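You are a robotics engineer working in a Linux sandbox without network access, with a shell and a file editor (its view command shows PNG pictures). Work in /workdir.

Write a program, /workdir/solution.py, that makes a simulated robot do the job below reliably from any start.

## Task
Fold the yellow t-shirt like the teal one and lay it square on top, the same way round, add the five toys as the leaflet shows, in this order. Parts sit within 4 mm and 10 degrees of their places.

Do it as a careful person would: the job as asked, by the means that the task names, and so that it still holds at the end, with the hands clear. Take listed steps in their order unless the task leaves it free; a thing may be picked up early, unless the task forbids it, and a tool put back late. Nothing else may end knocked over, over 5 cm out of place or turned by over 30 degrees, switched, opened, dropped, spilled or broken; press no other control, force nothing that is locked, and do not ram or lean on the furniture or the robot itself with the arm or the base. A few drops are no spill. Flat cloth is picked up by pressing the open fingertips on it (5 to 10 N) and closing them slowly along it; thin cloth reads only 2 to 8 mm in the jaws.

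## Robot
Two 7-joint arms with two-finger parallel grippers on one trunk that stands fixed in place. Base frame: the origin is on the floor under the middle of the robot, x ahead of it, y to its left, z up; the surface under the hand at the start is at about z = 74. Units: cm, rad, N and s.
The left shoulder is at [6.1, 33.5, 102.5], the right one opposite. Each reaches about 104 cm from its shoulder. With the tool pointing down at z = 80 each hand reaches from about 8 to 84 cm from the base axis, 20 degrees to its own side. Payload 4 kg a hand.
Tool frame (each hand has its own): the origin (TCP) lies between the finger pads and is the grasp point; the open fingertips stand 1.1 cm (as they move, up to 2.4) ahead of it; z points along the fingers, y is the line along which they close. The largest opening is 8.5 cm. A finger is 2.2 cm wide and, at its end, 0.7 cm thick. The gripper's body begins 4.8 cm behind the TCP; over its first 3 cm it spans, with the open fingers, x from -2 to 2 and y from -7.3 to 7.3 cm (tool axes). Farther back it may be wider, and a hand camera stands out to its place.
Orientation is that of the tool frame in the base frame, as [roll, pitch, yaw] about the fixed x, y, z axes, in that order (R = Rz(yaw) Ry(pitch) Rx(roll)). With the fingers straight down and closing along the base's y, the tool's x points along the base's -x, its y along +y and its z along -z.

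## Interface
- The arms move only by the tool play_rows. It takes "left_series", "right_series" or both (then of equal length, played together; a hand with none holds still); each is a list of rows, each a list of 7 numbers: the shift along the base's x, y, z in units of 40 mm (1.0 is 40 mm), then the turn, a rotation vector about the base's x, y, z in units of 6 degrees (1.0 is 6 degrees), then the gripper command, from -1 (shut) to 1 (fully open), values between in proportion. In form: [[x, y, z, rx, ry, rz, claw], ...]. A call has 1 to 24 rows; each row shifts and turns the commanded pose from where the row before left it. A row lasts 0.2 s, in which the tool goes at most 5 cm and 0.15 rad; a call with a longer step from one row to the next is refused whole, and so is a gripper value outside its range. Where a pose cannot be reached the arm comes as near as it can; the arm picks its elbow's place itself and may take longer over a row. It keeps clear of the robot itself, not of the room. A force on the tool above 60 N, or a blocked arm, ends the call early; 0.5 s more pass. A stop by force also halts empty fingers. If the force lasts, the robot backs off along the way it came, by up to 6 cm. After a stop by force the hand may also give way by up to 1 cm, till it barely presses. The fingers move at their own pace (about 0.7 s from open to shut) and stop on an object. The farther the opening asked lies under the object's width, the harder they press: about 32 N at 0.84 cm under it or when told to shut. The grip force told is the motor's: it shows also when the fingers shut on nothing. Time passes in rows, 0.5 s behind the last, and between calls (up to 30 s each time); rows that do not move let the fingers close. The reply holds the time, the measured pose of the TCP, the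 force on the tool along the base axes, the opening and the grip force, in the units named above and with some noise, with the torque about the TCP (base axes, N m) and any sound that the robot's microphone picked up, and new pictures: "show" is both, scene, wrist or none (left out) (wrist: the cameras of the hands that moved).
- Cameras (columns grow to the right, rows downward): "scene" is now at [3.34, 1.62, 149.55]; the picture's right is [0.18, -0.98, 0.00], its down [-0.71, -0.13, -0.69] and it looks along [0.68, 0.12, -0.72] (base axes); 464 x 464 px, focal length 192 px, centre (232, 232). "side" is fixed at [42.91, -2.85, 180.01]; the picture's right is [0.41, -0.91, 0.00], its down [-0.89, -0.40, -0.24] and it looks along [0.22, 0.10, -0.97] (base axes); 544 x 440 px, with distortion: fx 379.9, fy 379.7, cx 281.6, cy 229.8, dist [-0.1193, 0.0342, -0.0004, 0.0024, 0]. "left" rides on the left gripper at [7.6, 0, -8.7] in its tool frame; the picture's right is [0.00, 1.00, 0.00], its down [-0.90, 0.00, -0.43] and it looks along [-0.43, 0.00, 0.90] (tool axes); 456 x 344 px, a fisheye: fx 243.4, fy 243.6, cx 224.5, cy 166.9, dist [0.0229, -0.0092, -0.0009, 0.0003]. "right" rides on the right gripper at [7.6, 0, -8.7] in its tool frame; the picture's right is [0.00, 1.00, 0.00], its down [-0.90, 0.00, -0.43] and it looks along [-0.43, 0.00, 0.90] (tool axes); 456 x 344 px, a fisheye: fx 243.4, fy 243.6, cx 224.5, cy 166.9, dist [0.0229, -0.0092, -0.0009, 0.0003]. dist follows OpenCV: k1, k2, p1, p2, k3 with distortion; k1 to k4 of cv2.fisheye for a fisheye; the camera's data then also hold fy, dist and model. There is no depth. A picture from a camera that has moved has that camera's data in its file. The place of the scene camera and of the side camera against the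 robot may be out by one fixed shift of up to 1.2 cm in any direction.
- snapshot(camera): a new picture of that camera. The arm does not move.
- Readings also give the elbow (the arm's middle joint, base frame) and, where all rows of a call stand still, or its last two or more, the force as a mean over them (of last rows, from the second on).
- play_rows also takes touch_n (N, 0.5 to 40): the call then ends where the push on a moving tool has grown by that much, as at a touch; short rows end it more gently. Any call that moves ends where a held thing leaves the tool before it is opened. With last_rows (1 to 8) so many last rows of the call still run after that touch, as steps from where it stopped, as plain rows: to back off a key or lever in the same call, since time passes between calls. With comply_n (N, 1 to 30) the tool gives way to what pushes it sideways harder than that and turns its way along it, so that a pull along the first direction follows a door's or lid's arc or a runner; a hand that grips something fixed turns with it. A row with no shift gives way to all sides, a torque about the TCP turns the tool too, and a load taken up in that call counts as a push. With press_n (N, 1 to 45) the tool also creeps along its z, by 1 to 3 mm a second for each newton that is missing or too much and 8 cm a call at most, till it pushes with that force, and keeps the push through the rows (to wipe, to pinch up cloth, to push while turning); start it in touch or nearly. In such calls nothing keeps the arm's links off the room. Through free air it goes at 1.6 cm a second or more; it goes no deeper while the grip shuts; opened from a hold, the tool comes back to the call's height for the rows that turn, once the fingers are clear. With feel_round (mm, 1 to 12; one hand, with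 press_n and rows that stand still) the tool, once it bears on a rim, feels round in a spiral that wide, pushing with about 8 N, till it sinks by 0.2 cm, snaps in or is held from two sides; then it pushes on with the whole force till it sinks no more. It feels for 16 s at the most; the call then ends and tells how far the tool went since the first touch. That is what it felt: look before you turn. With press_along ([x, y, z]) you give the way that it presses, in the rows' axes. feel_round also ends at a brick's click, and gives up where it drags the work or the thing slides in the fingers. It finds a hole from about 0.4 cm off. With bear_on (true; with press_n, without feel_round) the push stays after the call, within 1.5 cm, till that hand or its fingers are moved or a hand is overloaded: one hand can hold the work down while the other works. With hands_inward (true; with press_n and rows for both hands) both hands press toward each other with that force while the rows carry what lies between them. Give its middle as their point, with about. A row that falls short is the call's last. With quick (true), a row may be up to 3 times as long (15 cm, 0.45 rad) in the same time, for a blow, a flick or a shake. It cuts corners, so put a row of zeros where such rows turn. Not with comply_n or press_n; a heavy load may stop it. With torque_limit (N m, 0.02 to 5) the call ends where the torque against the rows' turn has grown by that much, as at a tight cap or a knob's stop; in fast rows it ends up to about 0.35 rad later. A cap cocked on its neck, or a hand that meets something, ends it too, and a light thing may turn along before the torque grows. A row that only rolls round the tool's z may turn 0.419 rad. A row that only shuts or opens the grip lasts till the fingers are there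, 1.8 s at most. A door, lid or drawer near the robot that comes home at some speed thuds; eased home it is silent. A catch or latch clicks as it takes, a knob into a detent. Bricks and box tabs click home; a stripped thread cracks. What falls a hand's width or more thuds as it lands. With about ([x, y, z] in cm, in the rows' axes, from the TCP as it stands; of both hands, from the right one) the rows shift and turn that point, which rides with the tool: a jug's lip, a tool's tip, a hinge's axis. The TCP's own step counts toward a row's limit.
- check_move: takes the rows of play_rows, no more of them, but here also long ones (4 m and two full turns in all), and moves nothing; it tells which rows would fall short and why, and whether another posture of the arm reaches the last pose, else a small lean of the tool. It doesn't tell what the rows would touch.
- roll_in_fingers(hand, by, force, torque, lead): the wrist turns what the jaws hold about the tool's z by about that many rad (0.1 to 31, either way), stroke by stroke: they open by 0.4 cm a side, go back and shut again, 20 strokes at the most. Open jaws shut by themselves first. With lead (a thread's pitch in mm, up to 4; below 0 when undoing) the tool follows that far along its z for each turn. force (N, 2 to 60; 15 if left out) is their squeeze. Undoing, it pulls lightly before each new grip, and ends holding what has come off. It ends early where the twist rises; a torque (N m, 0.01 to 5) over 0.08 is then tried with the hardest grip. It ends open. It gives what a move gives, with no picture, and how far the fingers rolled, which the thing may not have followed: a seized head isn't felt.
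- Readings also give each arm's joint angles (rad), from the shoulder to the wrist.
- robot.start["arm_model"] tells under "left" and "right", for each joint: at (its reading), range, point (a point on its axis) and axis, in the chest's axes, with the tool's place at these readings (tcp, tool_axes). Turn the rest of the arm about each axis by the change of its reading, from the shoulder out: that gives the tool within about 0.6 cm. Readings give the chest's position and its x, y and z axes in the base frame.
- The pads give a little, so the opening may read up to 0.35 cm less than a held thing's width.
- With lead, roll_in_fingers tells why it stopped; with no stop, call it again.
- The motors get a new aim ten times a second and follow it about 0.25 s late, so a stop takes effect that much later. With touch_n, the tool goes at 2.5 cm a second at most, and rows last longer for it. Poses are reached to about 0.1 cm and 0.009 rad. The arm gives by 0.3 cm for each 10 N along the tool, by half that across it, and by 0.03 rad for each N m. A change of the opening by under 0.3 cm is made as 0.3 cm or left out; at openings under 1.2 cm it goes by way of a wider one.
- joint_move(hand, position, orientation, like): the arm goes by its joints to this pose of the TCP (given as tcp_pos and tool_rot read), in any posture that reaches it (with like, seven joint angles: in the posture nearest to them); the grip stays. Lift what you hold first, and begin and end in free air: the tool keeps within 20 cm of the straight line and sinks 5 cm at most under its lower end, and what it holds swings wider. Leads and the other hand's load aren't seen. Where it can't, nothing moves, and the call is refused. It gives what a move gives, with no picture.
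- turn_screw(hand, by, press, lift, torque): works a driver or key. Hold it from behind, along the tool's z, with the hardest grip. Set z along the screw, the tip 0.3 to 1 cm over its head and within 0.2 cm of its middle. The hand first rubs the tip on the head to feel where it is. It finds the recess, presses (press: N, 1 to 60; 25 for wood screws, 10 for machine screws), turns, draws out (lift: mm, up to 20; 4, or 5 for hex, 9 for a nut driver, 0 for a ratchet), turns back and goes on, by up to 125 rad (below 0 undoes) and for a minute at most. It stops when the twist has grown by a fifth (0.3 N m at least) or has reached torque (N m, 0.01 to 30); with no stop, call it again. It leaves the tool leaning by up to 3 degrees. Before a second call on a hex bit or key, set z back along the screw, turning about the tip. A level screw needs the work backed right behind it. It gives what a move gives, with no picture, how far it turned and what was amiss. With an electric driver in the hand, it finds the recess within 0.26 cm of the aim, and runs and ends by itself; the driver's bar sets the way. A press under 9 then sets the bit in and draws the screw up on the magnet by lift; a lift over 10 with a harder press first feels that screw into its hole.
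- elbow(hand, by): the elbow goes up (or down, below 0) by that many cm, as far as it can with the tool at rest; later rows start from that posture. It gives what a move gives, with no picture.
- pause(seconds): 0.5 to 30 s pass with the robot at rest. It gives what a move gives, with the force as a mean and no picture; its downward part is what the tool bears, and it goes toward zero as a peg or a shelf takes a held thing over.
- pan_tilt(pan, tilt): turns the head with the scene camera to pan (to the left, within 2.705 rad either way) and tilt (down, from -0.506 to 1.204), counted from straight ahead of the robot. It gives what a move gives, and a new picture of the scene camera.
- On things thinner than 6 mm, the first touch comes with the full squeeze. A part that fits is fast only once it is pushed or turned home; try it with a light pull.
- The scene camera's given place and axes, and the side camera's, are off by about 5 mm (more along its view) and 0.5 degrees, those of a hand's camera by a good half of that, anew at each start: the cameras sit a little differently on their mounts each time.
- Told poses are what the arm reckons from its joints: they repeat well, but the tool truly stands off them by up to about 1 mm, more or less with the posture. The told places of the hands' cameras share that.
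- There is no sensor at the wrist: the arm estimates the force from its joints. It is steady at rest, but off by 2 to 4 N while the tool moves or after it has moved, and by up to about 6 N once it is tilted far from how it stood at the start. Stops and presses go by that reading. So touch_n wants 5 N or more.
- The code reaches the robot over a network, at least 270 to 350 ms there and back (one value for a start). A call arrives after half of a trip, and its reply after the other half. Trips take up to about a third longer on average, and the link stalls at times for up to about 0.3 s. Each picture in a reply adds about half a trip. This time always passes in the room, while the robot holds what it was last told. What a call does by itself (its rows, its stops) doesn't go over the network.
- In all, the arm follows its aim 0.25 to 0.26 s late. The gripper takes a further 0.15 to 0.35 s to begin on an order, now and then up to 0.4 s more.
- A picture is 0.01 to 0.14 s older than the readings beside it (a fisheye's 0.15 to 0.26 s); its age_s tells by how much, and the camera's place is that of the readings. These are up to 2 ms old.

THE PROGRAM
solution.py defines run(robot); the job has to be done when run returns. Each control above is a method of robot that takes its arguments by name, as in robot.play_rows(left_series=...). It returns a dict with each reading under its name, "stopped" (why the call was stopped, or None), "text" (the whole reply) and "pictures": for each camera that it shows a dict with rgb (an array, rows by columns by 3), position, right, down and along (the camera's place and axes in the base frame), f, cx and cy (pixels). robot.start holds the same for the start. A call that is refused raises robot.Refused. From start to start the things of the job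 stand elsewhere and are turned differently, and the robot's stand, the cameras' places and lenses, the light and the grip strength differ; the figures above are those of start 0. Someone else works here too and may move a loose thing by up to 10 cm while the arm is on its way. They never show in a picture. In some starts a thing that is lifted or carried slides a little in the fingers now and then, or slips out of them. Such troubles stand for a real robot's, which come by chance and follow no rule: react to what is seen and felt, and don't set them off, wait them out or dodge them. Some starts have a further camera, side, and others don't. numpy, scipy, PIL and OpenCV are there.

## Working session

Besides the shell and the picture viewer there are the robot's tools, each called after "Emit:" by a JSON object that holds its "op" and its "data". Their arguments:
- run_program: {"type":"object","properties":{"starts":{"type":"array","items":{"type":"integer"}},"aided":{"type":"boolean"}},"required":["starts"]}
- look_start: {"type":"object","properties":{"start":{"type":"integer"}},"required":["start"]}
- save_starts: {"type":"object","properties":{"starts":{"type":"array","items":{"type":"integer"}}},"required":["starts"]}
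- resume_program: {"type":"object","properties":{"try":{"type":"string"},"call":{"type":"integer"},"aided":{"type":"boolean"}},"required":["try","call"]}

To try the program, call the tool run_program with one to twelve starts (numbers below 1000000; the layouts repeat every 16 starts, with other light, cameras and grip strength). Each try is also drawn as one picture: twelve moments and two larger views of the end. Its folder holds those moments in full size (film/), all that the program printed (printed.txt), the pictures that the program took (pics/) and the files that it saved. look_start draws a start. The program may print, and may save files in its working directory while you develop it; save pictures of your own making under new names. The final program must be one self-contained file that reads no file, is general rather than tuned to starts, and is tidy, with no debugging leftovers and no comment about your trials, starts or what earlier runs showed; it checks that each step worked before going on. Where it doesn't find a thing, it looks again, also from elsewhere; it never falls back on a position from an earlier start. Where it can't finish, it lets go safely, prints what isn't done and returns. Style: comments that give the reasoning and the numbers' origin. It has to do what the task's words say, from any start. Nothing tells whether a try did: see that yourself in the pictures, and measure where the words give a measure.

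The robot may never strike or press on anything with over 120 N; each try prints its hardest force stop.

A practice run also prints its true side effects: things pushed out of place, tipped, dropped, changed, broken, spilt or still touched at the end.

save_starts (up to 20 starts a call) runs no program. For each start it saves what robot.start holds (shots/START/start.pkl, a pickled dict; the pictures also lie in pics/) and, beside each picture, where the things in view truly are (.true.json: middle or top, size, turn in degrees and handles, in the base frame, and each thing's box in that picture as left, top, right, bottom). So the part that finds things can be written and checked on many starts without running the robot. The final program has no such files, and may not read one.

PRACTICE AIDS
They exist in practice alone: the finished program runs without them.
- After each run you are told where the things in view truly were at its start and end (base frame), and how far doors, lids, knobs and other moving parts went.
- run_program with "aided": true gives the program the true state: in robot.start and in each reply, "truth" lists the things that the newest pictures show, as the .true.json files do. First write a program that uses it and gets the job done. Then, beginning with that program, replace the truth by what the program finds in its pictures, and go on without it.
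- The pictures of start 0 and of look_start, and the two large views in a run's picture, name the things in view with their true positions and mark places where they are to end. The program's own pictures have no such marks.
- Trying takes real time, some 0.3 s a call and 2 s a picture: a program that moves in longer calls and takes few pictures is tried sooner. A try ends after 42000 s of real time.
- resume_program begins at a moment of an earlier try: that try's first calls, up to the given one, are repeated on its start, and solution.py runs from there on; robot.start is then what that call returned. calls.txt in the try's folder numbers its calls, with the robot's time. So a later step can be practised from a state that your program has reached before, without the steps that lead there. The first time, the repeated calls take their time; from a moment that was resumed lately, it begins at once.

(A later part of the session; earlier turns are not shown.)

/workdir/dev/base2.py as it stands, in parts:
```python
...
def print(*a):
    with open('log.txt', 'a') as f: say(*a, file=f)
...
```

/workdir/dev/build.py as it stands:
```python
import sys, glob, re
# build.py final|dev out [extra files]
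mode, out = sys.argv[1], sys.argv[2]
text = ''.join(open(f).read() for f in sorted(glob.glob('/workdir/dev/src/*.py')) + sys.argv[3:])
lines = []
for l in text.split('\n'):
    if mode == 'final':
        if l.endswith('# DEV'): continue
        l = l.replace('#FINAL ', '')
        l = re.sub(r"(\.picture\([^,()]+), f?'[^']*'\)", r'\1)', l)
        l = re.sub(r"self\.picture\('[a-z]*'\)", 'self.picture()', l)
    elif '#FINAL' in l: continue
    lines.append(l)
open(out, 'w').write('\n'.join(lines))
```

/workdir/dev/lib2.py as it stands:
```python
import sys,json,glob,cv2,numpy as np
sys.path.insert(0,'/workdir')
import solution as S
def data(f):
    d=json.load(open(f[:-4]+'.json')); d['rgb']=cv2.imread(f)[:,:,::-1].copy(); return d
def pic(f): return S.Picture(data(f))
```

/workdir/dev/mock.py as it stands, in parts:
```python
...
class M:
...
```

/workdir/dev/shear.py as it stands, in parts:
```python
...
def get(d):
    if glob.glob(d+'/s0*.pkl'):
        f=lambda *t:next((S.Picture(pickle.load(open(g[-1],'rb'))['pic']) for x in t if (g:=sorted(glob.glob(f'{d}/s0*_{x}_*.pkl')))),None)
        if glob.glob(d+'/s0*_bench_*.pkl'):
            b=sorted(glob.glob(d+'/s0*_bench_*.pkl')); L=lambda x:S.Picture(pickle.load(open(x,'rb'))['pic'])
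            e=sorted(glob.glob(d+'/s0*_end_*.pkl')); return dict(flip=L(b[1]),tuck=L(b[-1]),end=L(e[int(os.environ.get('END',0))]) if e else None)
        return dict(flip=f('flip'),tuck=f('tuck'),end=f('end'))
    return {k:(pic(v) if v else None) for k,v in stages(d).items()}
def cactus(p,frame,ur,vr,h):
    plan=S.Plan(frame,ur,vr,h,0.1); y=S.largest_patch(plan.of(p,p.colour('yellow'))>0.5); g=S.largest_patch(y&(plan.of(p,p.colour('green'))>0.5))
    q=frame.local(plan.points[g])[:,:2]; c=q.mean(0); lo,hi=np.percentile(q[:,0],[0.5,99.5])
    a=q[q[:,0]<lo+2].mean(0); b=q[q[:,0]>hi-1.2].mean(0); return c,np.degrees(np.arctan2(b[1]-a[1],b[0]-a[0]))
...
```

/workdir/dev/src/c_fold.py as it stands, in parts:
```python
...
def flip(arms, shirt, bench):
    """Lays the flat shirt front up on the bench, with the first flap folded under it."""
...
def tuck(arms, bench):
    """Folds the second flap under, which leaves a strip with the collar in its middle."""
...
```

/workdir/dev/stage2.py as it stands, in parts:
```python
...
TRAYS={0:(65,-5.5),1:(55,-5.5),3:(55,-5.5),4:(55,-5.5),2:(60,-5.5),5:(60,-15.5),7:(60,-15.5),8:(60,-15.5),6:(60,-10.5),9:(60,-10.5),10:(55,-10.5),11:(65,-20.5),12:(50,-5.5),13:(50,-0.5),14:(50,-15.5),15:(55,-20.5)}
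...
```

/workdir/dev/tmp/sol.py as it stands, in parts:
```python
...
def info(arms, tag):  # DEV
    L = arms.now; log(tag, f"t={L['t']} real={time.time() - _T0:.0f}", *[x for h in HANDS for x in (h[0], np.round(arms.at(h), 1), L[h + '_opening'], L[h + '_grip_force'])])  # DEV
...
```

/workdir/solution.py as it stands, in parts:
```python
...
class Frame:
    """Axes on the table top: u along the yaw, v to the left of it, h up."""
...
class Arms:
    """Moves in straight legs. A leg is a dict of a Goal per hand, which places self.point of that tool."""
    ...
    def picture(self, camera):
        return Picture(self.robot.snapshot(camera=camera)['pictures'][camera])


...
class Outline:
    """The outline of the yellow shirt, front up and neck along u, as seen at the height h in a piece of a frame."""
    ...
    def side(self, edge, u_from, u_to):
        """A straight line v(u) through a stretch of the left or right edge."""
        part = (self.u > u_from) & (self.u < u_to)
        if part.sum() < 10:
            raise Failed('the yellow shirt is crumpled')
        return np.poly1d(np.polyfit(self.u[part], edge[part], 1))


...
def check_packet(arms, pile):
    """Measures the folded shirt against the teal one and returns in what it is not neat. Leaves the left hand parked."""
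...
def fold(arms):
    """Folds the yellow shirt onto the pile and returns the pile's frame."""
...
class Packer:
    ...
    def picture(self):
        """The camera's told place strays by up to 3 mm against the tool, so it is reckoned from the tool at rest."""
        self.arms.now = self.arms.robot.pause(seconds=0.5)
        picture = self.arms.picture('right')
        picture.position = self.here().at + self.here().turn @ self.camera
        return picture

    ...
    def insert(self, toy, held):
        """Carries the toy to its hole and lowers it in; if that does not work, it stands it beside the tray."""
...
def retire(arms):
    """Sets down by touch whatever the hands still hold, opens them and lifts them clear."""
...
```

```bash
cd /workdir && cat > dev/x_39.py <<'E'
def run(robot):
    arms = Arms(robot)
    try:
        pile = fold(arms)
        print(check_packet(arms, pile))
    except Failed as e:
        print('FAILED', e); info(arms, 'failed'); arms.picture('scene', 'failed'); retire(arms)
E
python3 dev/build.py final dev/sol_039.py && python3 dev/lint.py dev/sol_039.py | grep -v "unused local"; awk 'length>130' dev/sol_039.py; python3 dev/build.py dev solution.py dev/x_39.py && cat /tmp/m30.py | head -40; python3 - <<'E'
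import sys,glob,pickle; sys.path.insert(0,'/workdir'); sys.path.insert(0,'/workdir/dev')
from shear import *
for d in sorted(glob.glob('/workdir/runs/037_*')):
    n=int(d.split('start')[1]); t=TRAYS[n%16]; pile=S.Frame((t[0]-0.1,t[1]+3.2)); P=get(d)
    bench=S.Frame((max(pile.origin[0]-17,46.5),pile.origin[1]+21.5))
    s=S.Outline(P['tuck'],bench,(-10,52),(-12,36),0.9); nu=s.neck[0]; L,R=(s.side(e,nu-33,nu-5) for e in (s.left,s.right)); M=(L+R)/2
    print(n,round(s.cactus[1]-M(s.cactus[0]),2))
E
```

```text
unused globals {'run'}
unused methods []
unread attrs set()
import sys,pickle,glob,os,numpy as np
from scipy.spatial.transform import Rotation as R
os.makedirs('/tmp/mock',exist_ok=True); os.chdir('/tmp/mock'); sys.path.insert(0,'/workdir')
src=open('/workdir/dev/mock.py').read(); exec(src[src.index('class M'):src.index('    def snapshot')])
import solution as S
run='020_start235'
files=[f for f in sorted(glob.glob(f'/workdir/runs/{run}/s0*.pkl'))]
i=[k for k,f in enumerate(files) if '_bench_' in f][1]
files.insert(i,'/workdir/runs/033_start235/s005_fast_left.pkl'); files.insert(i,'/workdir/runs/026_start235/s001_laid_left.pkl')
class N(M):
    def snapshot(s,camera):
        if camera=='scene': return {'pictures':{camera:s.start['pictures']['scene']}}
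        if not files: raise S.Failed('mock end')
        f=files.pop(0); print(f.split('/')[-1],end=' '); assert f.endswith(camera+'.pkl'),(f,camera)
        if '_end_' in f: files.clear()
        return {'pictures':{camera:pickle.load(open(f,'rb'))['pic']}}
r=N(); r.start=pickle.load(open(f'/workdir/shots/11/start.pkl','rb')); r.st={k:v for k,v in r.start.items() if k!='pictures'}
S.run(r)
221 -0.63
285 0.62
289 -0.39
291 0.66
297 -0.36
299 -0.05
300 -0.19
301 -0.54
302 -0.44
317 0.12
```

```bash
cd /workdir && timeout 300 python3 /tmp/m30.py 2>&1 | tail -30 | cut -c1-200
```

```text
s001_pile_right.pkl s002_bench_left.pkl s003_hover_left.pkl s004_hover_right.pkl s001_laid_left.pkl s005_fast_left.pkl s005_bench_left.pkl s006_hover_left.pkl s007_hover_right.pkl s008_bench_left.pkl 
```

```bash
cd /workdir && cat /tmp/mock/log.txt | tail -20 | cut -c1-200; cat dev/src/z_dev.py | head -50
```

```text
flat [52.08 29.77 74.  ] -2.89 0.94
  bare 0 of 1210
shut t=17.2 real=0 l [83.9  5.8 74.4] 0.6 0.0 r [54.6 14.3 74.4] 0.6 0.1
  left point 36.6 -3.8
  left point 42.4 0.2
laid t=37.400000000000006 real=1 l [80.1 30.6 79. ] 0.6 0.0 r [51.1 21.1 75.5] 0.6 0.1
flipped True [39.94  7.7 ] -1.0 -0.44 [-0.24 -1.1 ]
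heading 15 slack 1.56 shift 0.37
  bare 0 of 749
shut t=57.00000000000001 real=1 l [82.6 20.4 74.4] 0.6 0.0 r [49.8 19.9 74.4] 0.6 0.1
laid t=66.2 real=1 l [82.9 18.7 75.5] 0.6 0.0 r [48.6 18.2 75.5] 0.6 0.1
strip True [39.5   7.15] off -0.87 yaw 1.35 width [16.  16.4 16.4 16.6 16.5 16.7 16.8]
pile [ 64.52 -17.75  74.  ] -0.0 0.75
  bare 0 of 475
shut t=88.00000000000001 real=1 l [65.3 14.2 74.4] 0.6 0.0 r [65.3  7.7 74.4] 0.6 0.1
place 0.81
laid t=100.60000000000001 real=1 l [ 55.5 -13.4  78.6] 0.6 0.0 r [ 55.5 -21.1  78.6] 0.6 0.1
pat t=111.00000000000001 real=1 l [69.5 -8.  76.8] 4.0 0.0 r [ 69.5 -27.4  76.8] 4.0 0.1
[0.0, 0.0, 0.0] [0.0, 0.0, 0.0]
packet True [-0.85 -0.25  0.55  0.35] {'an edge is off by': 0.85, 'its size is off by': 0.3, 'its collar is off the middle by': 2.0, 'a part sticks out by': 1.4}
import pickle, time  # DEV
_T0 = time.time(); _N = [0]; TRUTH = {}  # DEV
def log(*a):  # DEV
    with open('log.txt', 'a') as f: print(*[np.round(x, 2) if isinstance(x, (float, np.ndarray, np.floating)) else x for x in a], file=f)  # DEV
def keep(reply, camera, tag):  # DEV
    _N[0] += 1; TRUTH.update({t['name']: t for t in reply.get('truth') or []})  # DEV
    pickle.dump({'pic': reply['pictures'][camera], 'truth': reply.get('truth'), 'reply': {k: ({a: b for a, b in v.items() if a not in ('pictures', 'truth')} if k == 'now' else v) for k, v in reply.items() if k != 'pictures'}}, open(f's{_N[0]:03d}_{tag}_{camera}.pkl', 'wb'))  # DEV
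def info(arms, tag):  # DEV
    L = arms.now; log(tag, f"t={L['t']} real={time.time() - _T0:.0f}", *[x for h in HANDS for x in (h[0], np.round(arms.at(h), 1), L[h + '_opening'], L[h + '_grip_force'])])  # DEV
def truth(name, tag=''):  # DEV
    if name in TRUTH: log('   TRUTH', tag, name, {k: v for k, v in TRUTH[name].items() if k not in ('name', 'box', 'corners', 'size')})  # DEV
def joints(L, series):  # DEV
    with open('joints.txt', 'a') as f: print(L['t'], len(list(series.values())[0]), *[x for h in HANDS if h + '_series' in series for x in (h[0], np.round(L[h + '_tcp_pos'], 1).tolist(), np.round(L[h + '_joint angles'], 2).tolist(), np.round(L[h + '_elbow']).tolist(), L[h + '_ft_force'])], L['stopped'] or '', file=f)  # DEV
def sabotage(*a): return False  # DEV
```

Emit:
{"op": "run_program", "data": {"starts": [221,275,285,286,289,291,297,299,300,301,302,317], "aided": true}}

```text
start 221: the program ran to its end; ended at 170 s after 64 calls; force stops 0; side effects: none; picture: runs/039_start221/film.png
truly, at the start (base frame, cm): yellow t-shirt middle [59.9, 46.6, 74.2], its own corners (two of the hem, then the upper outer ends) [[37.0, 29.6, 74.2], [36.5, 62.9, 74.2], [71.0, 72.0, 74.3], [71.7, 21.6, 74.3]], the middle of its top edge [80.2, 46.9, 74.2], 100% lying open; bubble bottle middle [72.1, -35.1, 78.6], turned -16.0 degrees; kaleidoscope middle [52.8, -26.3, 79.2], turned -175.0 degrees; dough tub middle [38.7, -28.2, 77.3], turned -15.0 degrees; sidewalk chalk middle [35.4, -34.0, 78.5], turned 68.0 degrees; bead tube middle [59.8, -30.8, 77.9], turned 9.0 degrees; folded teal t-shirt middle [49.9, 2.7, 75.4], turned -90.0 degrees; gift tray middle [50.0, -0.5, 75.8], turned -90.0 degrees; gift tray leaflet middle [82.0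, -7.7, 87.3], turned -108.0 degrees
truly, at the end (base frame, cm): yellow t-shirt middle [49.1, 2.8, 78.0], its own corners (two of the hem, then the upper outer ends) [[55.3, 3.2, 77.3], [58.4, -1.3, 76.7], [52.2, 4.1, 77.3], [57.3, -2.4, 78.5]], the middle of its top edge [61.3, 1.7, 76.6], 25% lying open; bubble bottle middle [72.1, -35.1, 78.6], turned -16.0 degrees; kaleidoscope middle [52.8, -26.3, 79.2], turned -175.0 degrees; dough tub middle [38.7, -28.2, 77.3], turned -15.0 degrees; sidewalk chalk middle [35.4, -34.0, 78.5], turned 68.0 degrees; bead tube middle [59.8, -30.8, 77.9], turned 9.0 degrees; folded teal t-shirt middle [49.9, 2.7, 75.4], turned -90.0 degrees; gift tray middle [50.0, -0.5, 75.8], turned -90.0 degrees; gift tray leaflet middle [82.0, -7.7, 87.3], turned -108.0 degrees
[]

start 275: the program ran to its end; ended at 177 s after 63 calls; force stops 0; side effects: none; picture: runs/039_start275/film.png
truly, at the start (base frame, cm): yellow t-shirt middle [67.3, 39.9, 74.2], its own corners (two of the hem, then the upper outer ends) [[45.5, 21.4, 74.2], [42.9, 54.6, 74.2], [76.8, 65.9, 74.3], [80.7, 15.6, 74.3]], the middle of its top edge [87.5, 41.4, 74.2], 100% lying open; bubble bottle middle [60.3, -37.1, 78.6], turned 83.0 degrees; kaleidoscope middle [53.8, -25.4, 79.2], turned -126.0 degrees; dough tub middle [47.9, -36.4, 77.3], turned -126.0 degrees; sidewalk chalk middle [60.3, -25.9, 78.5], turned -13.0 degrees; bead tube middle [43.6, -27.6, 77.9], turned -107.0 degrees; folded teal t-shirt middle [54.9, -2.3, 75.4], turned -90.0 degrees; gift tray middle [55.0, -5.5, 75.8], turned -90.0 degrees; smoke stack middle [74.0, -64.5, 75.5], turned -90.0 degrees
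truly, at the end (base frame, cm): yellow t-shirt middle [53.8, -2.3, 77.9], its own corners (two of the hem, then the upper outer ends) [[60.8, -2.7, 77.3], [62.2, -7.2, 77.4], [57.8, 1.3, 77.7], [61.3, -6.3, 77.9]], the middle of its top edge [65.0, -2.6, 76.6], 27% lying open; bubble bottle middle [60.3, -37.1, 78.6], turned 83.0 degrees; kaleidoscope middle [53.8, -25.4, 79.2], turned -126.0 degrees; dough tub middle [47.9, -36.4, 77.3], turned -126.0 degrees; sidewalk chalk middle [60.3, -25.9, 78.5], turned -13.0 degrees; bead tube middle [43.6, -27.6, 77.9], turned -107.0 degrees; folded teal t-shirt middle [54.9, -2.3, 75.4], turned -90.0 degrees; gift tray middle [55.0, -5.5, 75.8], turned -90.0 degrees; gift tray leaflet middle [92.8, -10.5, 87.3], turned -88.0 degrees
[]

start 285: the program ran to its end; ended at 168 s after 64 calls; force stops 0; side effects: none; picture: runs/039_start285/film.png
truly, at the start (base frame, cm): yellow t-shirt middle [59.9, 46.6, 74.2], its own corners (two of the hem, then the upper outer ends) [[37.0, 29.6, 74.2], [36.5, 62.9, 74.2], [71.0, 72.0, 74.3], [71.7, 21.6, 74.3]], the middle of its top edge [80.2, 46.9, 74.2], 100% lying open; bubble bottle middle [72.1, -35.1, 78.6], turned -16.0 degrees; kaleidoscope middle [52.8, -26.3, 79.2], turned -175.0 degrees; dough tub middle [38.7, -28.2, 77.3], turned -15.0 degrees; sidewalk chalk middle [35.4, -34.0, 78.5], turned 68.0 degrees; bead tube middle [59.8, -30.8, 77.9], turned 9.0 degrees; folded teal t-shirt middle [49.9, 2.7, 75.4], turned -90.0 degrees; gift tray middle [50.0, -0.5, 75.8], turned -90.0 degrees
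truly, at the end (base frame, cm): yellow t-shirt middle [48.3, 1.9, 77.9], its own corners (two of the hem, then the upper outer ends) [[55.2, 5.5, 77.9], [56.2, -6.0, 78.3], [52.3, 4.2, 77.6], [55.9, -1.6, 77.8]], the middle of its top edge [59.2, 1.1, 76.6], 27% lying open; bubble bottle middle [72.1, -35.1, 78.6], turned -16.0 degrees; kaleidoscope middle [52.8, -26.3, 79.2], turned -175.0 degrees; dough tub middle [38.7, -28.2, 77.3], turned -15.0 degrees; sidewalk chalk middle [35.4, -34.0, 78.5], turned 68.0 degrees; bead tube middle [59.8, -30.8, 77.9], turned 9.0 degrees; folded teal t-shirt middle [49.9, 2.7, 75.4], turned -90.0 degrees; gift tray middle [50.0, -0.5, 75.8], turned -90.0 degrees; gift tray leaflet middle [82.0, -7.7, 87.3], turned -108.0 degrees
['a part sticks out by 1.6 cm']

start 286: the program ran to its end; ended at 173 s after 63 calls; force stops 0; side effects: none; picture: runs/039_start286/film.png
truly, at the start (base frame, cm): yellow t-shirt middle [58.8, 33.3, 74.2], its own corners (two of the hem, then the upper outer ends) [[38.1, 13.6, 74.2], [33.6, 46.6, 74.2], [66.8, 59.8, 74.3], [73.6, 9.8, 74.3]], the middle of its top edge [78.9, 36.0, 74.2], 100% lying open; bubble bottle middle [58.5, -50.2, 78.6], turned -57.0 degrees; kaleidoscope middle [61.1, -36.1, 79.2], turned -2.0 degrees; dough tub middle [41.4, -36.5, 77.3], turned 140.0 degrees; sidewalk chalk middle [34.9, -37.6, 78.5], turned 15.0 degrees; bead tube middle [50.1, -44.9, 77.9], turned 120.0 degrees; smoke stack middle [69.0, -74.5, 75.5], turned -90.0 degrees; folded teal t-shirt middle [49.9, -12.3, 75.4], turned -90.0 degrees; engine boiler middle [62.0, -81.8, 76.7], turned -84.0 degrees; engine cab middle [70.0, -82.5, 76.3], turned -98.0 degrees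; gift tray middle [50.0, -15.5, 75.8], turned -90.0 degrees; blue wagon middle [79.0, -81.9, 75.5], turned -94.0 degrees; gift tray leaflet middle [82.6, -24.3, 87.3], turned -99.0 degrees
truly, at the end (base frame, cm): yellow t-shirt middle [48.7, -12.5, 77.9], its own corners (two of the hem, then the upper outer ends) [[55.2, -12.0, 77.5], [57.6, -17.6, 77.6], [52.8, -8.5, 78.7], [56.8, -14.7, 77.5]], the middle of its top edge [60.2, -14.5, 76.6], 28% lying open; bubble bottle middle [58.5, -50.2, 78.6], turned -57.0 degrees; kaleidoscope middle [61.1, -36.1, 79.2], turned -2.0 degrees; dough tub middle [41.4, -36.5, 77.3], turned 140.0 degrees; sidewalk chalk middle [34.9, -37.6, 78.5], turned 15.0 degrees; bead tube middle [50.1, -44.9, 77.9], turned 120.0 degrees; folded teal t-shirt middle [49.9, -12.3, 75.4], turned -90.0 degrees; gift tray middle [50.0, -15.5, 75.8], turned -90.0 degrees; gift tray leaflet middle [82.6, -24.3, 87.3], turned -99.0 degrees
[]

start 289: the program ran to its end; ended at 167 s after 63 calls; force stops 0; side effects: none; picture: runs/039_start289/film.png
truly, at the start (base frame, cm): yellow t-shirt middle [68.3, 42.2, 74.2], its own corners (two of the hem, then the upper outer ends) [[48.4, 21.8, 74.2], [42.6, 54.6, 74.2], [75.2, 69.1, 74.3], [84.0, 19.3, 74.3]], the middle of its top edge [88.3, 45.7, 74.2], 100% lying open; bubble bottle middle [49.7, -26.0, 78.6], turned -110.0 degrees; kaleidoscope middle [56.4, -28.3, 79.2], turned 142.0 degrees; dough tub middle [55.9, -39.9, 77.3], turned -32.0 degrees; sidewalk chalk middle [44.0, -27.5, 78.5], turned -125.0 degrees; bead tube middle [38.9, -38.1, 77.9], turned -78.0 degrees; folded teal t-shirt middle [54.9, -2.3, 75.4], turned -90.0 degrees; gift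 tray middle [55.0, -5.5, 75.8], turned -90.0 degrees
truly, at the end (base frame, cm): yellow t-shirt middle [54.2, -2.9, 77.8], its own corners (two of the hem, then the upper outer ends) [[60.9, 0.6, 77.0], [60.6, -8.7, 77.5], [61.0, -0.6, 76.8], [61.9, -5.7, 77.5]], the middle of its top edge [66.9, -2.0, 76.0], 31% lying open; bubble bottle middle [49.7, -26.0, 78.6], turned -110.0 degrees; kaleidoscope middle [56.4, -28.3, 79.2], turned 142.0 degrees; dough tub middle [55.9, -39.9, 77.3], turned -32.0 degrees; sidewalk chalk middle [44.0, -27.5, 78.5], turned -125.0 degrees; bead tube middle [38.9, -38.1, 77.9], turned -78.0 degrees; folded teal t-shirt middle [54.9, -2.3, 75.4], turned -90.0 degrees; gift tray middle [55.0, -5.5, 75.8], turned -90.0 degrees; gift tray leaflet middle [87.0, -12.3, 87.3], turned -101.0 degrees
[]

start 291: the program ran to its end; ended at 162 s after 63 calls; force stops 0; side effects: none; picture: runs/039_start291/film.png
truly, at the start (base frame, cm): yellow t-shirt middle [67.3, 39.9, 74.2], its own corners (two of the hem, then the upper outer ends) [[45.5, 21.4, 74.2], [42.9, 54.6, 74.2], [76.8, 65.9, 74.3], [80.7, 15.6, 74.3]], the middle of its top edge [87.5, 41.5, 74.2], 100% lying open; bubble bottle middle [60.3, -37.1, 78.6], turned 83.0 degrees; kaleidoscope middle [53.8, -25.4, 79.2], turned -126.0 degrees; dough tub middle [47.9, -36.4, 77.3], turned -126.0 degrees; sidewalk chalk middle [60.3, -25.9, 78.5], turned -13.0 degrees; bead tube middle [43.6, -27.5, 77.9], turned -107.0 degrees; gift tray middle [55.0, -5.5, 75.8], turned -90.0 degrees; folded teal t-shirt middle [54.9, -2.3, 75.4], turned -90.0 degrees
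truly, at the end (base frame, cm): yellow t-shirt middle [54.2, -1.7, 77.9], its own corners (two of the hem, then the upper outer ends) [[60.4, -1.2, 77.0], [62.0, -6.1, 76.7], [58.3, 3.3, 78.5], [61.2, -6.3, 78.3]], the middle of its top edge [66.3, -1.4, 76.6], 27% lying open; bubble bottle middle [60.3, -37.1, 78.6], turned 83.0 degrees; kaleidoscope middle [53.8, -25.4, 79.2], turned -126.0 degrees; dough tub middle [47.9, -36.4, 77.3], turned -126.0 degrees; sidewalk chalk middle [60.3, -25.9, 78.5], turned -13.0 degrees; bead tube middle [43.6, -27.5, 77.9], turned -107.0 degrees; folded teal t-shirt middle [54.9, -2.3, 75.4], turned -90.0 degrees; gift tray middle [55.0, -5.5, 75.8], turned -90.0 degrees; gift tray leaflet middle [92.8, -10.5, 87.3], turned -88.0 degrees
[]

start 297: the program ran to its end; ended at 169 s after 63 calls; force stops 0; side effects: none; picture: runs/039_start297/film.png
truly, at the start (base frame, cm): yellow t-shirt middle [73.8, 36.0, 74.2], its own corners (two of the hem, then the upper outer ends) [[50.2, 20.0, 74.2], [51.1, 53.3, 74.2], [86.0, 60.9, 74.3], [84.5, 10.5, 74.3]], the middle of its top edge [94.1, 35.4, 74.2], 100% lying open; bubble bottle middle [50.0, -30.4, 78.6], turned 4.0 degrees; kaleidoscope middle [59.1, -33.3, 79.2], turned 80.0 degrees; dough tub middle [64.9, -41.5, 77.3], turned -106.0 degrees; sidewalk chalk middle [72.1, -37.7, 78.5], turned -121.0 degrees; bead tube middle [79.3, -43.6, 77.9], turned -14.0 degrees; folded teal t-shirt middle [59.9, -7.3, 75.4], turned -90.0 degrees; gift tray middle [60.0, -10.5, 75.8], turned -90.0 degrees
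truly, at the end (base frame, cm): yellow t-shirt middle [59.1, -7.0, 77.8], its own corners (two of the hem, then the upper outer ends) [[66.0, -4.4, 77.4], [67.3, -11.3, 76.9], [64.1, -4.9, 78.1], [66.4, -9.9, 78.1]], the middle of its top edge [71.1, -7.7, 76.7], 29% lying open; bubble bottle middle [50.0, -30.4, 78.6], turned 4.0 degrees; kaleidoscope middle [59.1, -33.3, 79.2], turned 80.0 degrees; dough tub middle [64.9, -41.5, 77.3], turned -106.0 degrees; sidewalk chalk middle [72.1, -37.7, 78.5], turned -121.0 degrees; bead tube middle [79.3, -43.6, 77.9], turned -14.0 degrees; folded teal t-shirt middle [59.9, -7.3, 75.4], turned -90.0 degrees; gift tray middle [60.0, -10.5, 75.8], turned -90.0 degrees; gift tray leaflet middle [91.7, -16.9, 87.3], turned -84.0 degrees
[]

start 299: the program ran to its end; ended at 169 s after 63 calls; force stops 0; side effects: none; picture: runs/039_start299/film.png
truly, at the start (base frame, cm): yellow t-shirt middle [75.4, 28.4, 74.2], its own corners (two of the hem, then the upper outer ends) [[51.4, 13.0, 74.2], [53.1, 46.2, 74.2], [88.2, 53.0, 74.3], [85.6, 2.6, 74.3]], the middle of its top edge [95.7, 27.3, 74.2], 100% lying open; bubble bottle middle [51.1, -45.7, 78.6], turned -57.0 degrees; kaleidoscope middle [71.0, -46.6, 79.2], turned 56.0 degrees; dough tub middle [60.4, -43.6, 77.3], turned -53.0 degrees; sidewalk chalk middle [50.8, -52.1, 78.5], turned -1.0 degrees; bead tube middle [67.7, -55.6, 77.9], turned 83.0 degrees; gift tray middle [65.0, -20.5, 75.8], turned -90.0 degrees; folded teal t-shirt middle [64.9, -17.3, 75.4], turned -90.0 degrees
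truly, at the end (base frame, cm): yellow t-shirt middle [64.1, -17.0, 78.0], its own corners (two of the hem, then the upper outer ends) [[69.1, -10.7, 77.4], [71.7, -17.6, 76.7], [70.4, -12.2, 78.2], [71.1, -20.7, 78.3]], the middle of its top edge [75.6, -16.7, 76.6], 28% lying open; bubble bottle middle [51.1, -45.7, 78.6], turned -57.0 degrees; kaleidoscope middle [71.0, -46.6, 79.2], turned 56.0 degrees; dough tub middle [60.4, -43.6, 77.3], turned -53.0 degrees; sidewalk chalk middle [50.8, -52.1, 78.5], turned -1.0 degrees; bead tube middle [67.7, -55.6, 77.9], turned 83.0 degrees; folded teal t-shirt middle [64.9, -17.3, 75.4], turned -90.0 degrees; gift tray middle [65.0, -20.5, 75.8], turned -90.0 degrees; gift tray leaflet middle [97.3, -28.3, 87.3], turned -74.0 degrees
[]

start 300: the program ran to its end; ended at 184 s after 63 calls; force stops 0; side effects: none; picture: runs/039_start300/film.png
truly, at the start (base frame, cm): yellow t-shirt middle [56.4, 43.8, 74.2], its own corners (two of the hem, then the upper outer ends) [[32.2, 28.7, 74.2], [34.4, 61.9, 74.2], [69.5, 68.2, 74.3], [66.2, 17.9, 74.3]], the middle of its top edge [76.6, 42.4, 74.2], 100% lying open; bubble bottle middle [36.9, -30.4, 78.6], turned 52.0 degrees; kaleidoscope middle [43.7, -30.7, 79.2], turned -13.0 degrees; dough tub middle [63.3, -26.4, 77.3], turned -156.0 degrees; sidewalk chalk middle [59.1, -33.3, 78.5], turned 97.0 degrees; bead tube middle [53.4, -26.1, 77.9], turned -117.0 degrees; folded teal t-shirt middle [49.9, -2.3, 75.4], turned -90.0 degrees; gift tray middle [50.0, -5.5, 75.8], turned -90.0 degrees; gift tray leaflet middle [83.8, -14.6, 87.3], turned -102.0 degrees
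truly, at the end (base frame, cm): yellow t-shirt middle [49.1, -2.3, 77.9], its own corners (two of the hem, then the upper outer ends) [[55.4, -3.4, 77.4], [57.4, -7.7, 76.6], [53.3, 3.3, 78.7], [57.1, -6.6, 77.3]], the middle of its top edge [61.0, -2.8, 76.6], 27% lying open; bubble bottle middle [36.9, -30.4, 78.6], turned 52.0 degrees; kaleidoscope middle [43.7, -30.7, 79.2], turned -13.0 degrees; dough tub middle [63.3, -26.4, 77.3], turned -156.0 degrees; sidewalk chalk middle [59.1, -33.3, 78.5], turned 97.0 degrees; bead tube middle [53.4, -26.1, 77.9], turned -117.0 degrees; folded teal t-shirt middle [49.9, -2.3, 75.4], turned -90.0 degrees; gift tray middle [50.0, -5.5, 75.8], turned -90.0 degrees; gift tray leaflet middle [83.8, -14.6, 87.3], turned -102.0 degrees
[]

start 301: the program ran to its end; ended at 179 s after 64 calls; force stops 0; side effects: none; picture: runs/039_start301/film.png
truly, at the start (base frame, cm): yellow t-shirt middle [59.9, 46.6, 74.2], its own corners (two of the hem, then the upper outer ends) [[37.0, 29.6, 74.2], [36.5, 62.9, 74.2], [71.0, 72.0, 74.3], [71.7, 21.6, 74.3]], the middle of its top edge [80.2, 46.9, 74.2], 100% lying open; bubble bottle middle [72.1, -35.1, 78.6], turned -16.0 degrees; kaleidoscope middle [52.8, -26.3, 79.2], turned -175.0 degrees; dough tub middle [38.7, -28.2, 77.3], turned -15.0 degrees; sidewalk chalk middle [35.4, -34.0, 78.5], turned 68.0 degrees; bead tube middle [59.8, -30.8, 77.9], turned 9.0 degrees; folded teal t-shirt middle [49.9, 2.7, 75.4], turned -90.0 degrees; gift tray middle [50.0, -0.5, 75.8], turned -90.0 degrees; gift tray leaflet middle [82.0, -7.7, 87.3], turned -108.0 degrees
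truly, at the end (base frame, cm): yellow t-shirt middle [48.8, 3.2, 77.9], its own corners (two of the hem, then the upper outer ends) [[56.2, 3.1, 77.4], [56.8, -1.7, 77.0], [52.5, 7.0, 77.6], [57.2, -0.2, 77.5]], the middle of its top edge [60.5, 1.5, 76.6], 27% lying open; bubble bottle middle [72.1, -35.1, 78.6], turned -16.0 degrees; kaleidoscope middle [52.8, -26.3, 79.2], turned -175.0 degrees; dough tub middle [38.7, -28.2, 77.3], turned -15.0 degrees; sidewalk chalk middle [35.4, -34.0, 78.5], turned 68.0 degrees; bead tube middle [59.8, -30.8, 77.9], turned 9.0 degrees; folded teal t-shirt middle [49.9, 2.7, 75.4], turned -90.0 degrees; gift tray middle [50.0, -0.5, 75.8], turned -90.0 degrees; gift tray leaflet middle [82.0, -7.7, 87.3], turned -108.0 degrees
['a part sticks out by 1.6 cm']

start 302: the program ran to its end; ended at 194 s after 68 calls; force stops 0; side effects: none; picture: runs/039_start302/film.png
truly, at the start (base frame, cm): yellow t-shirt middle [58.8, 33.3, 74.2], its own corners (two of the hem, then the upper outer ends) [[38.1, 13.6, 74.2], [33.6, 46.6, 74.2], [66.8, 59.8, 74.3], [73.6, 9.8, 74.3]], the middle of its top edge [78.9, 36.0, 74.2], 100% lying open; bubble bottle middle [58.5, -50.2, 78.6], turned -57.0 degrees; kaleidoscope middle [61.1, -36.1, 79.2], turned -2.0 degrees; dough tub middle [41.4, -36.5, 77.3], turned 140.0 degrees; sidewalk chalk middle [34.9, -37.6, 78.5], turned 15.0 degrees; bead tube middle [50.1, -44.9, 77.9], turned 120.0 degrees; smoke stack middle [69.0, -74.5, 75.5], turned -90.0 degrees; engine boiler middle [62.0, -81.8, 76.7], turned -84.0 degrees; folded teal t-shirt middle [49.9, -12.3, 75.4], turned -90.0 degrees; engine cab middle [70.0, -82.5, 76.3], turned -98.0 degrees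; gift tray middle [50.0, -15.5, 75.8], turned -90.0 degrees; blue wagon middle [79.0, -81.9, 75.5], turned -94.0 degrees
truly, at the end (base frame, cm): yellow t-shirt middle [48.3, -13.2, 77.8], its own corners (two of the hem, then the upper outer ends) [[56.2, -9.0, 77.2], [54.9, -22.1, 75.3], [52.9, -12.8, 77.7], [56.6, -17.1, 76.9]], the middle of its top edge [59.8, -15.1, 76.6], 29% lying open; bubble bottle middle [58.5, -50.2, 78.6], turned -57.0 degrees; kaleidoscope middle [61.1, -36.1, 79.2], turned -2.0 degrees; dough tub middle [41.4, -36.5, 77.3], turned 140.0 degrees; sidewalk chalk middle [34.9, -37.6, 78.5], turned 15.0 degrees; bead tube middle [50.1, -44.9, 77.9], turned 120.0 degrees; folded teal t-shirt middle [49.9, -12.3, 75.4], turned -90.0 degrees; gift tray middle [50.0, -15.5, 75.8], turned -90.0 degrees; gift tray leaflet middle [82.6, -24.3, 87.3], turned -99.0 degrees
['its collar is off the middle by 2.8 cm']

start 317: the program ran to its end; ended at 158 s after 64 calls; force stops 0; side effects: none; picture: runs/039_start317/film.png
truly, at the start (base frame, cm): yellow t-shirt middle [59.9, 46.6, 74.2], its own corners (two of the hem, then the upper outer ends) [[37.0, 29.6, 74.2], [36.5, 62.9, 74.2], [71.0, 72.0, 74.3], [71.7, 21.6, 74.3]], the middle of its top edge [80.2, 46.9, 74.2], 100% lying open; bubble bottle middle [72.1, -35.1, 78.6], turned -16.0 degrees; kaleidoscope middle [52.8, -26.3, 79.2], turned -175.0 degrees; dough tub middle [38.7, -28.2, 77.3], turned -15.0 degrees; sidewalk chalk middle [35.4, -34.0, 78.5], turned 68.0 degrees; bead tube middle [59.8, -30.8, 77.9], turned 9.0 degrees; folded teal t-shirt middle [49.9, 2.7, 75.4], turned -90.0 degrees; gift tray middle [50.0, -0.5, 75.8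], turned -90.0 degrees
truly, at the end (base frame, cm): yellow t-shirt middle [49.8, 2.7, 78.0], its own corners (two of the hem, then the upper outer ends) [[55.8, 2.3, 77.4], [57.3, -3.7, 77.4], [53.6, 5.6, 77.9], [57.4, -2.1, 77.6]], the middle of its top edge [61.6, 3.0, 76.4], 28% lying open; bubble bottle middle [72.1, -35.1, 78.6], turned -16.0 degrees; kaleidoscope middle [52.8, -26.3, 79.2], turned -175.0 degrees; dough tub middle [38.7, -28.2, 77.3], turned -15.0 degrees; sidewalk chalk middle [35.4, -34.0, 78.5], turned 68.0 degrees; bead tube middle [59.8, -30.8, 77.9], turned 9.0 degrees; folded teal t-shirt middle [49.9, 2.7, 75.4], turned -90.0 degrees; gift tray middle [50.0, -0.5, 75.8], turned -90.0 degrees; gift tray leaflet middle [82.0, -7.7, 87.3], turned -108.0 degrees
[]
```

```bash
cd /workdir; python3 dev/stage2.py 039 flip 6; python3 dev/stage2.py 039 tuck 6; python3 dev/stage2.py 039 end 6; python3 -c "
import cv2,numpy as np
a=cv2.imread('view/flip.png');b=cv2.imread('view/tuck.png');h=a.shape[0]//2
cv2.imwrite('view/r1.png',cv2.resize(np.vstack([a[:h],b[:h],a[h:],b[h:]]),None,fx=0.75,fy=0.75,interpolation=cv2.INTER_AREA))
e=cv2.imread('view/end.png'); cv2.imwrite('view/end.png',cv2.resize(e,None,fx=0.75,fy=0.75,interpolation=cv2.INTER_AREA))"; python3 dev/shear.py 039 | cut -c1-200; grep -h -E "^place|^packet" runs/039_*/log.txt | cut -c1-200
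```

```text
        f_righ  f_yaw  f_hem    yaw    off    wid  taper    hem   tips    cac   coff    len   Ecac  Eneck Eneck_     EL     ER  Enear   Emid    Ewn    Ewf     Eu   Erel
039  221    9.8    3.3   -6.5    6.9   -0.9   15.4    0.4  -11.8   -3.8   -6.0   -0.6   41.8   -2.9   -1.2   11.0    5.6   -2.7    2.9   -0.4   14.8   17.1  -10.0   -1.4
039  275   10.6    1.3   -7.1    4.7   -0.1   16.2    0.6   -6.1   -4.7   -3.6    0.3   41.8   -3.5   -0.0    9.3    4.2   -4.4   -0.8    0.4   16.8   19.2  -11.6   -0.4
039  285    9.4    2.7   -3.6    5.1   -0.5   17.0   -0.8   -6.5   -5.1   -5.0    0.4   41.7   -7.3   -1.8    8.3    1.1   -7.8    0.1   -0.8   17.1   19.6  -11.6    0.0
039  286    9.6    3.1   -4.1    5.6   -0.8   17.0   -1.0   -5.1   -5.6   -5.7   -0.1   41.5   -8.0   -2.4    9.3   -1.9   -7.1   -1.0   -0.0   16.7   18.2  -11.0   -1.4
039  289    9.6    2.6   -1.1    5.6   -0.3   17.0   -0.3   -1.9   -2.5   -5.0    0.2   41.2   -1.8   -0.2   10.3    3.8   -3.5   -0.1   -1.1   17.2   19.2  -11.6    0.9
039  291    9.8    2.1   -3.8    5.2   -0.2   16.3   -0.1   -5.9   -5.2   -3.6   -0.0   41.6   -1.4    1.4   10.6    1.2   -3.5   -1.7    0.8   16.4   17.7  -10.6    0.8
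039  297   11.2    2.3   -3.0    7.1   -0.7   16.7    1.1   -6.0   -0.8   -4.3   -0.5   41.9   -1.8   -0.4   10.4    5.3   -2.9    0.0    0.0   17.3   19.6  -11.4   -0.7
039  299    6.1    4.4   -5.0    0.3    0.1   15.9    1.6   -2.7   -1.3   -0.8   -0.3   42.2    0.5    0.2    9.6    3.6   -4.5   -1.2   -0.2   15.8   18.1  -11.0    0.3
039  300   10.2    3.3   -3.8    7.2   -0.6   15.9    1.0  -10.2   -4.1   -4.1   -0.3   42.3   -2.7   -0.6   10.2    1.8   -5.0   -0.7    0.2   16.0   17.9  -11.6   -0.6
039  301    9.5    3.8   -4.5    6.4   -1.2   15.9   -0.4   -9.0   -6.4   -6.5   -0.2   41.9   -7.5   -1.0    9.6    0.5   -6.1   -2.7    0.9   16.2   18.0  -11.2   -1.2
039  302    9.3    0.9   -9.2    3.7   -1.0   16.5   -0.3   -8.4   -5.8   -8.0    0.5   42.3  -12.2   -2.4    9.2    1.1   -4.3   -6.7   -0.9   18.4   19.9  -11.6   -1.0
039  317    9.2    3.3   -5.7    6.4   -0.2   16.1   -0.2   -6.9   -7.5   -5.7    0.7   41.0   -4.0    1.0   11.0    0.8   -4.2   -1.2    0.3   16.4   17.8   -9.8    1.0
mean        9.5    2.8   -4.8    5.4   -0.5   16.3    0.1   -6.7   -4.4   -4.9    0.0   41.8   -4.4   -0.6    9.9    2.3   -4.7   -1.1   -0.1   16.6   18.5  -11.1   -0.3
sd          1.2    1.0    2.1    1.8    0.4    0.5    0.8    2.7    1.9    1.7    0.4    0.4    3.5    1.2    0.8    2.1    1.5    2.1    0.6    0.9    0.9    0.6    0.9
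Ecac      -0.13   0.38   0.47  -0.07   0.67  -0.31   0.68   0.32   0.63   0.80  -0.42  -0.16   1.00   0.76   0.56   0.61   0.53   0.62   0.22  -0.54  -0.37   0.24   0.50
Eneck     -0.08   0.14   0.24  -0.05   0.70  -0.29   0.41   0.28   0.12   0.58   0.06  -0.37   0.76   1.00   0.59   0.30   0.51   0.20   0.50  -0.31  -0.36   0.39   0.76
Erel      -0.28   0.03   0.37  -0.24   0.78   0.20   0.06   0.60   0.05   0.44   0.49  -0.52   0.50   0.76   0.24   0.06   0.20   0.04  -0.02   0.09   0.03   0.16   1.00
place 0.81
packet True [ 0.75 -0.65 -0.25 -0.65] {'an edge is off by': 0.75, 'its size is off by': 1.3, 'its collar is off the middle by': 1.4, 'a part sticks out by': 1.0}
place -0.09
packet True [0.35 0.55 0.15 0.35] {'an edge is off by': 0.55, 'its size is off by': 0.9, 'its collar is off the middle by': 0.2, 'a part sticks out by': 1.4}
place -0.25
packet True [-0.45 -1.05  0.15  2.15] {'an edge is off by': 2.15, 'its size is off by': 1.1, 'its collar is off the middle by': 1.6, 'a part sticks out by': 1.6}
place 0.28
packet True [ 0.55 -0.85 -0.05  0.75] {'an edge is off by': 0.85, 'its size is off by': 0.5, 'its collar is off the middle by': 2.2, 'a part sticks out by': 1.2}
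place -0.07
packet True [ 0.95 -0.05 -0.05  1.15] {'an edge is off by': 1.15, 'its size is off by': 1.1, 'its collar is off the middle by': 0.2, 'a part sticks out by': 1.0}
place 0.28
packet True [ 0.35 -0.05 -0.25 -0.65] {'an edge is off by': 0.65, 'its size is off by': 0.7, 'its collar is off the middle by': 1.0, 'a part sticks out by': 0.6}
place 0.72
packet True [0.95 0.95 0.35 0.15] {'an edge is off by': 0.95, 'its size is off by': 1.3, 'its collar is off the middle by': 0.4, 'a part sticks out by': 1.2}
place 0.5
packet True [ 0.15  0.15 -0.25 -0.45] {'an edge is off by': 0.45, 'its size is off by': 0.3, 'its collar is off the middle by': 0.6, 'a part sticks out by': 1.2}
place 0.51
packet True [ 0.95  0.15  0.15 -0.25] {'an edge is off by': 0.95, 'its size is off by': 1.1, 'its collar is off the middle by': 0.2, 'a part sticks out by': 1.2}
place 0.42
packet True [ 0.75 -0.05  0.15 -0.25] {'an edge is off by': 0.75, 'its size is off by': 0.9, 'its collar is off the middle by': 1.2, 'a part sticks out by': 1.6}
place -0.29
packet True [ 0.55 -1.05  0.95  2.35] {'an edge is off by': 2.35, 'its size is off by': 1.5, 'its collar is off the middle by': 2.8, 'a part sticks out by': 1.2}
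place -0.47
packet True [ 0.55 -0.45 -1.05 -0.05] {'an edge is off by': 1.05, 'its size is off by': 0.5, 'its collar is off the middle by': 0.6, 'a part sticks out by': 0.52}
```

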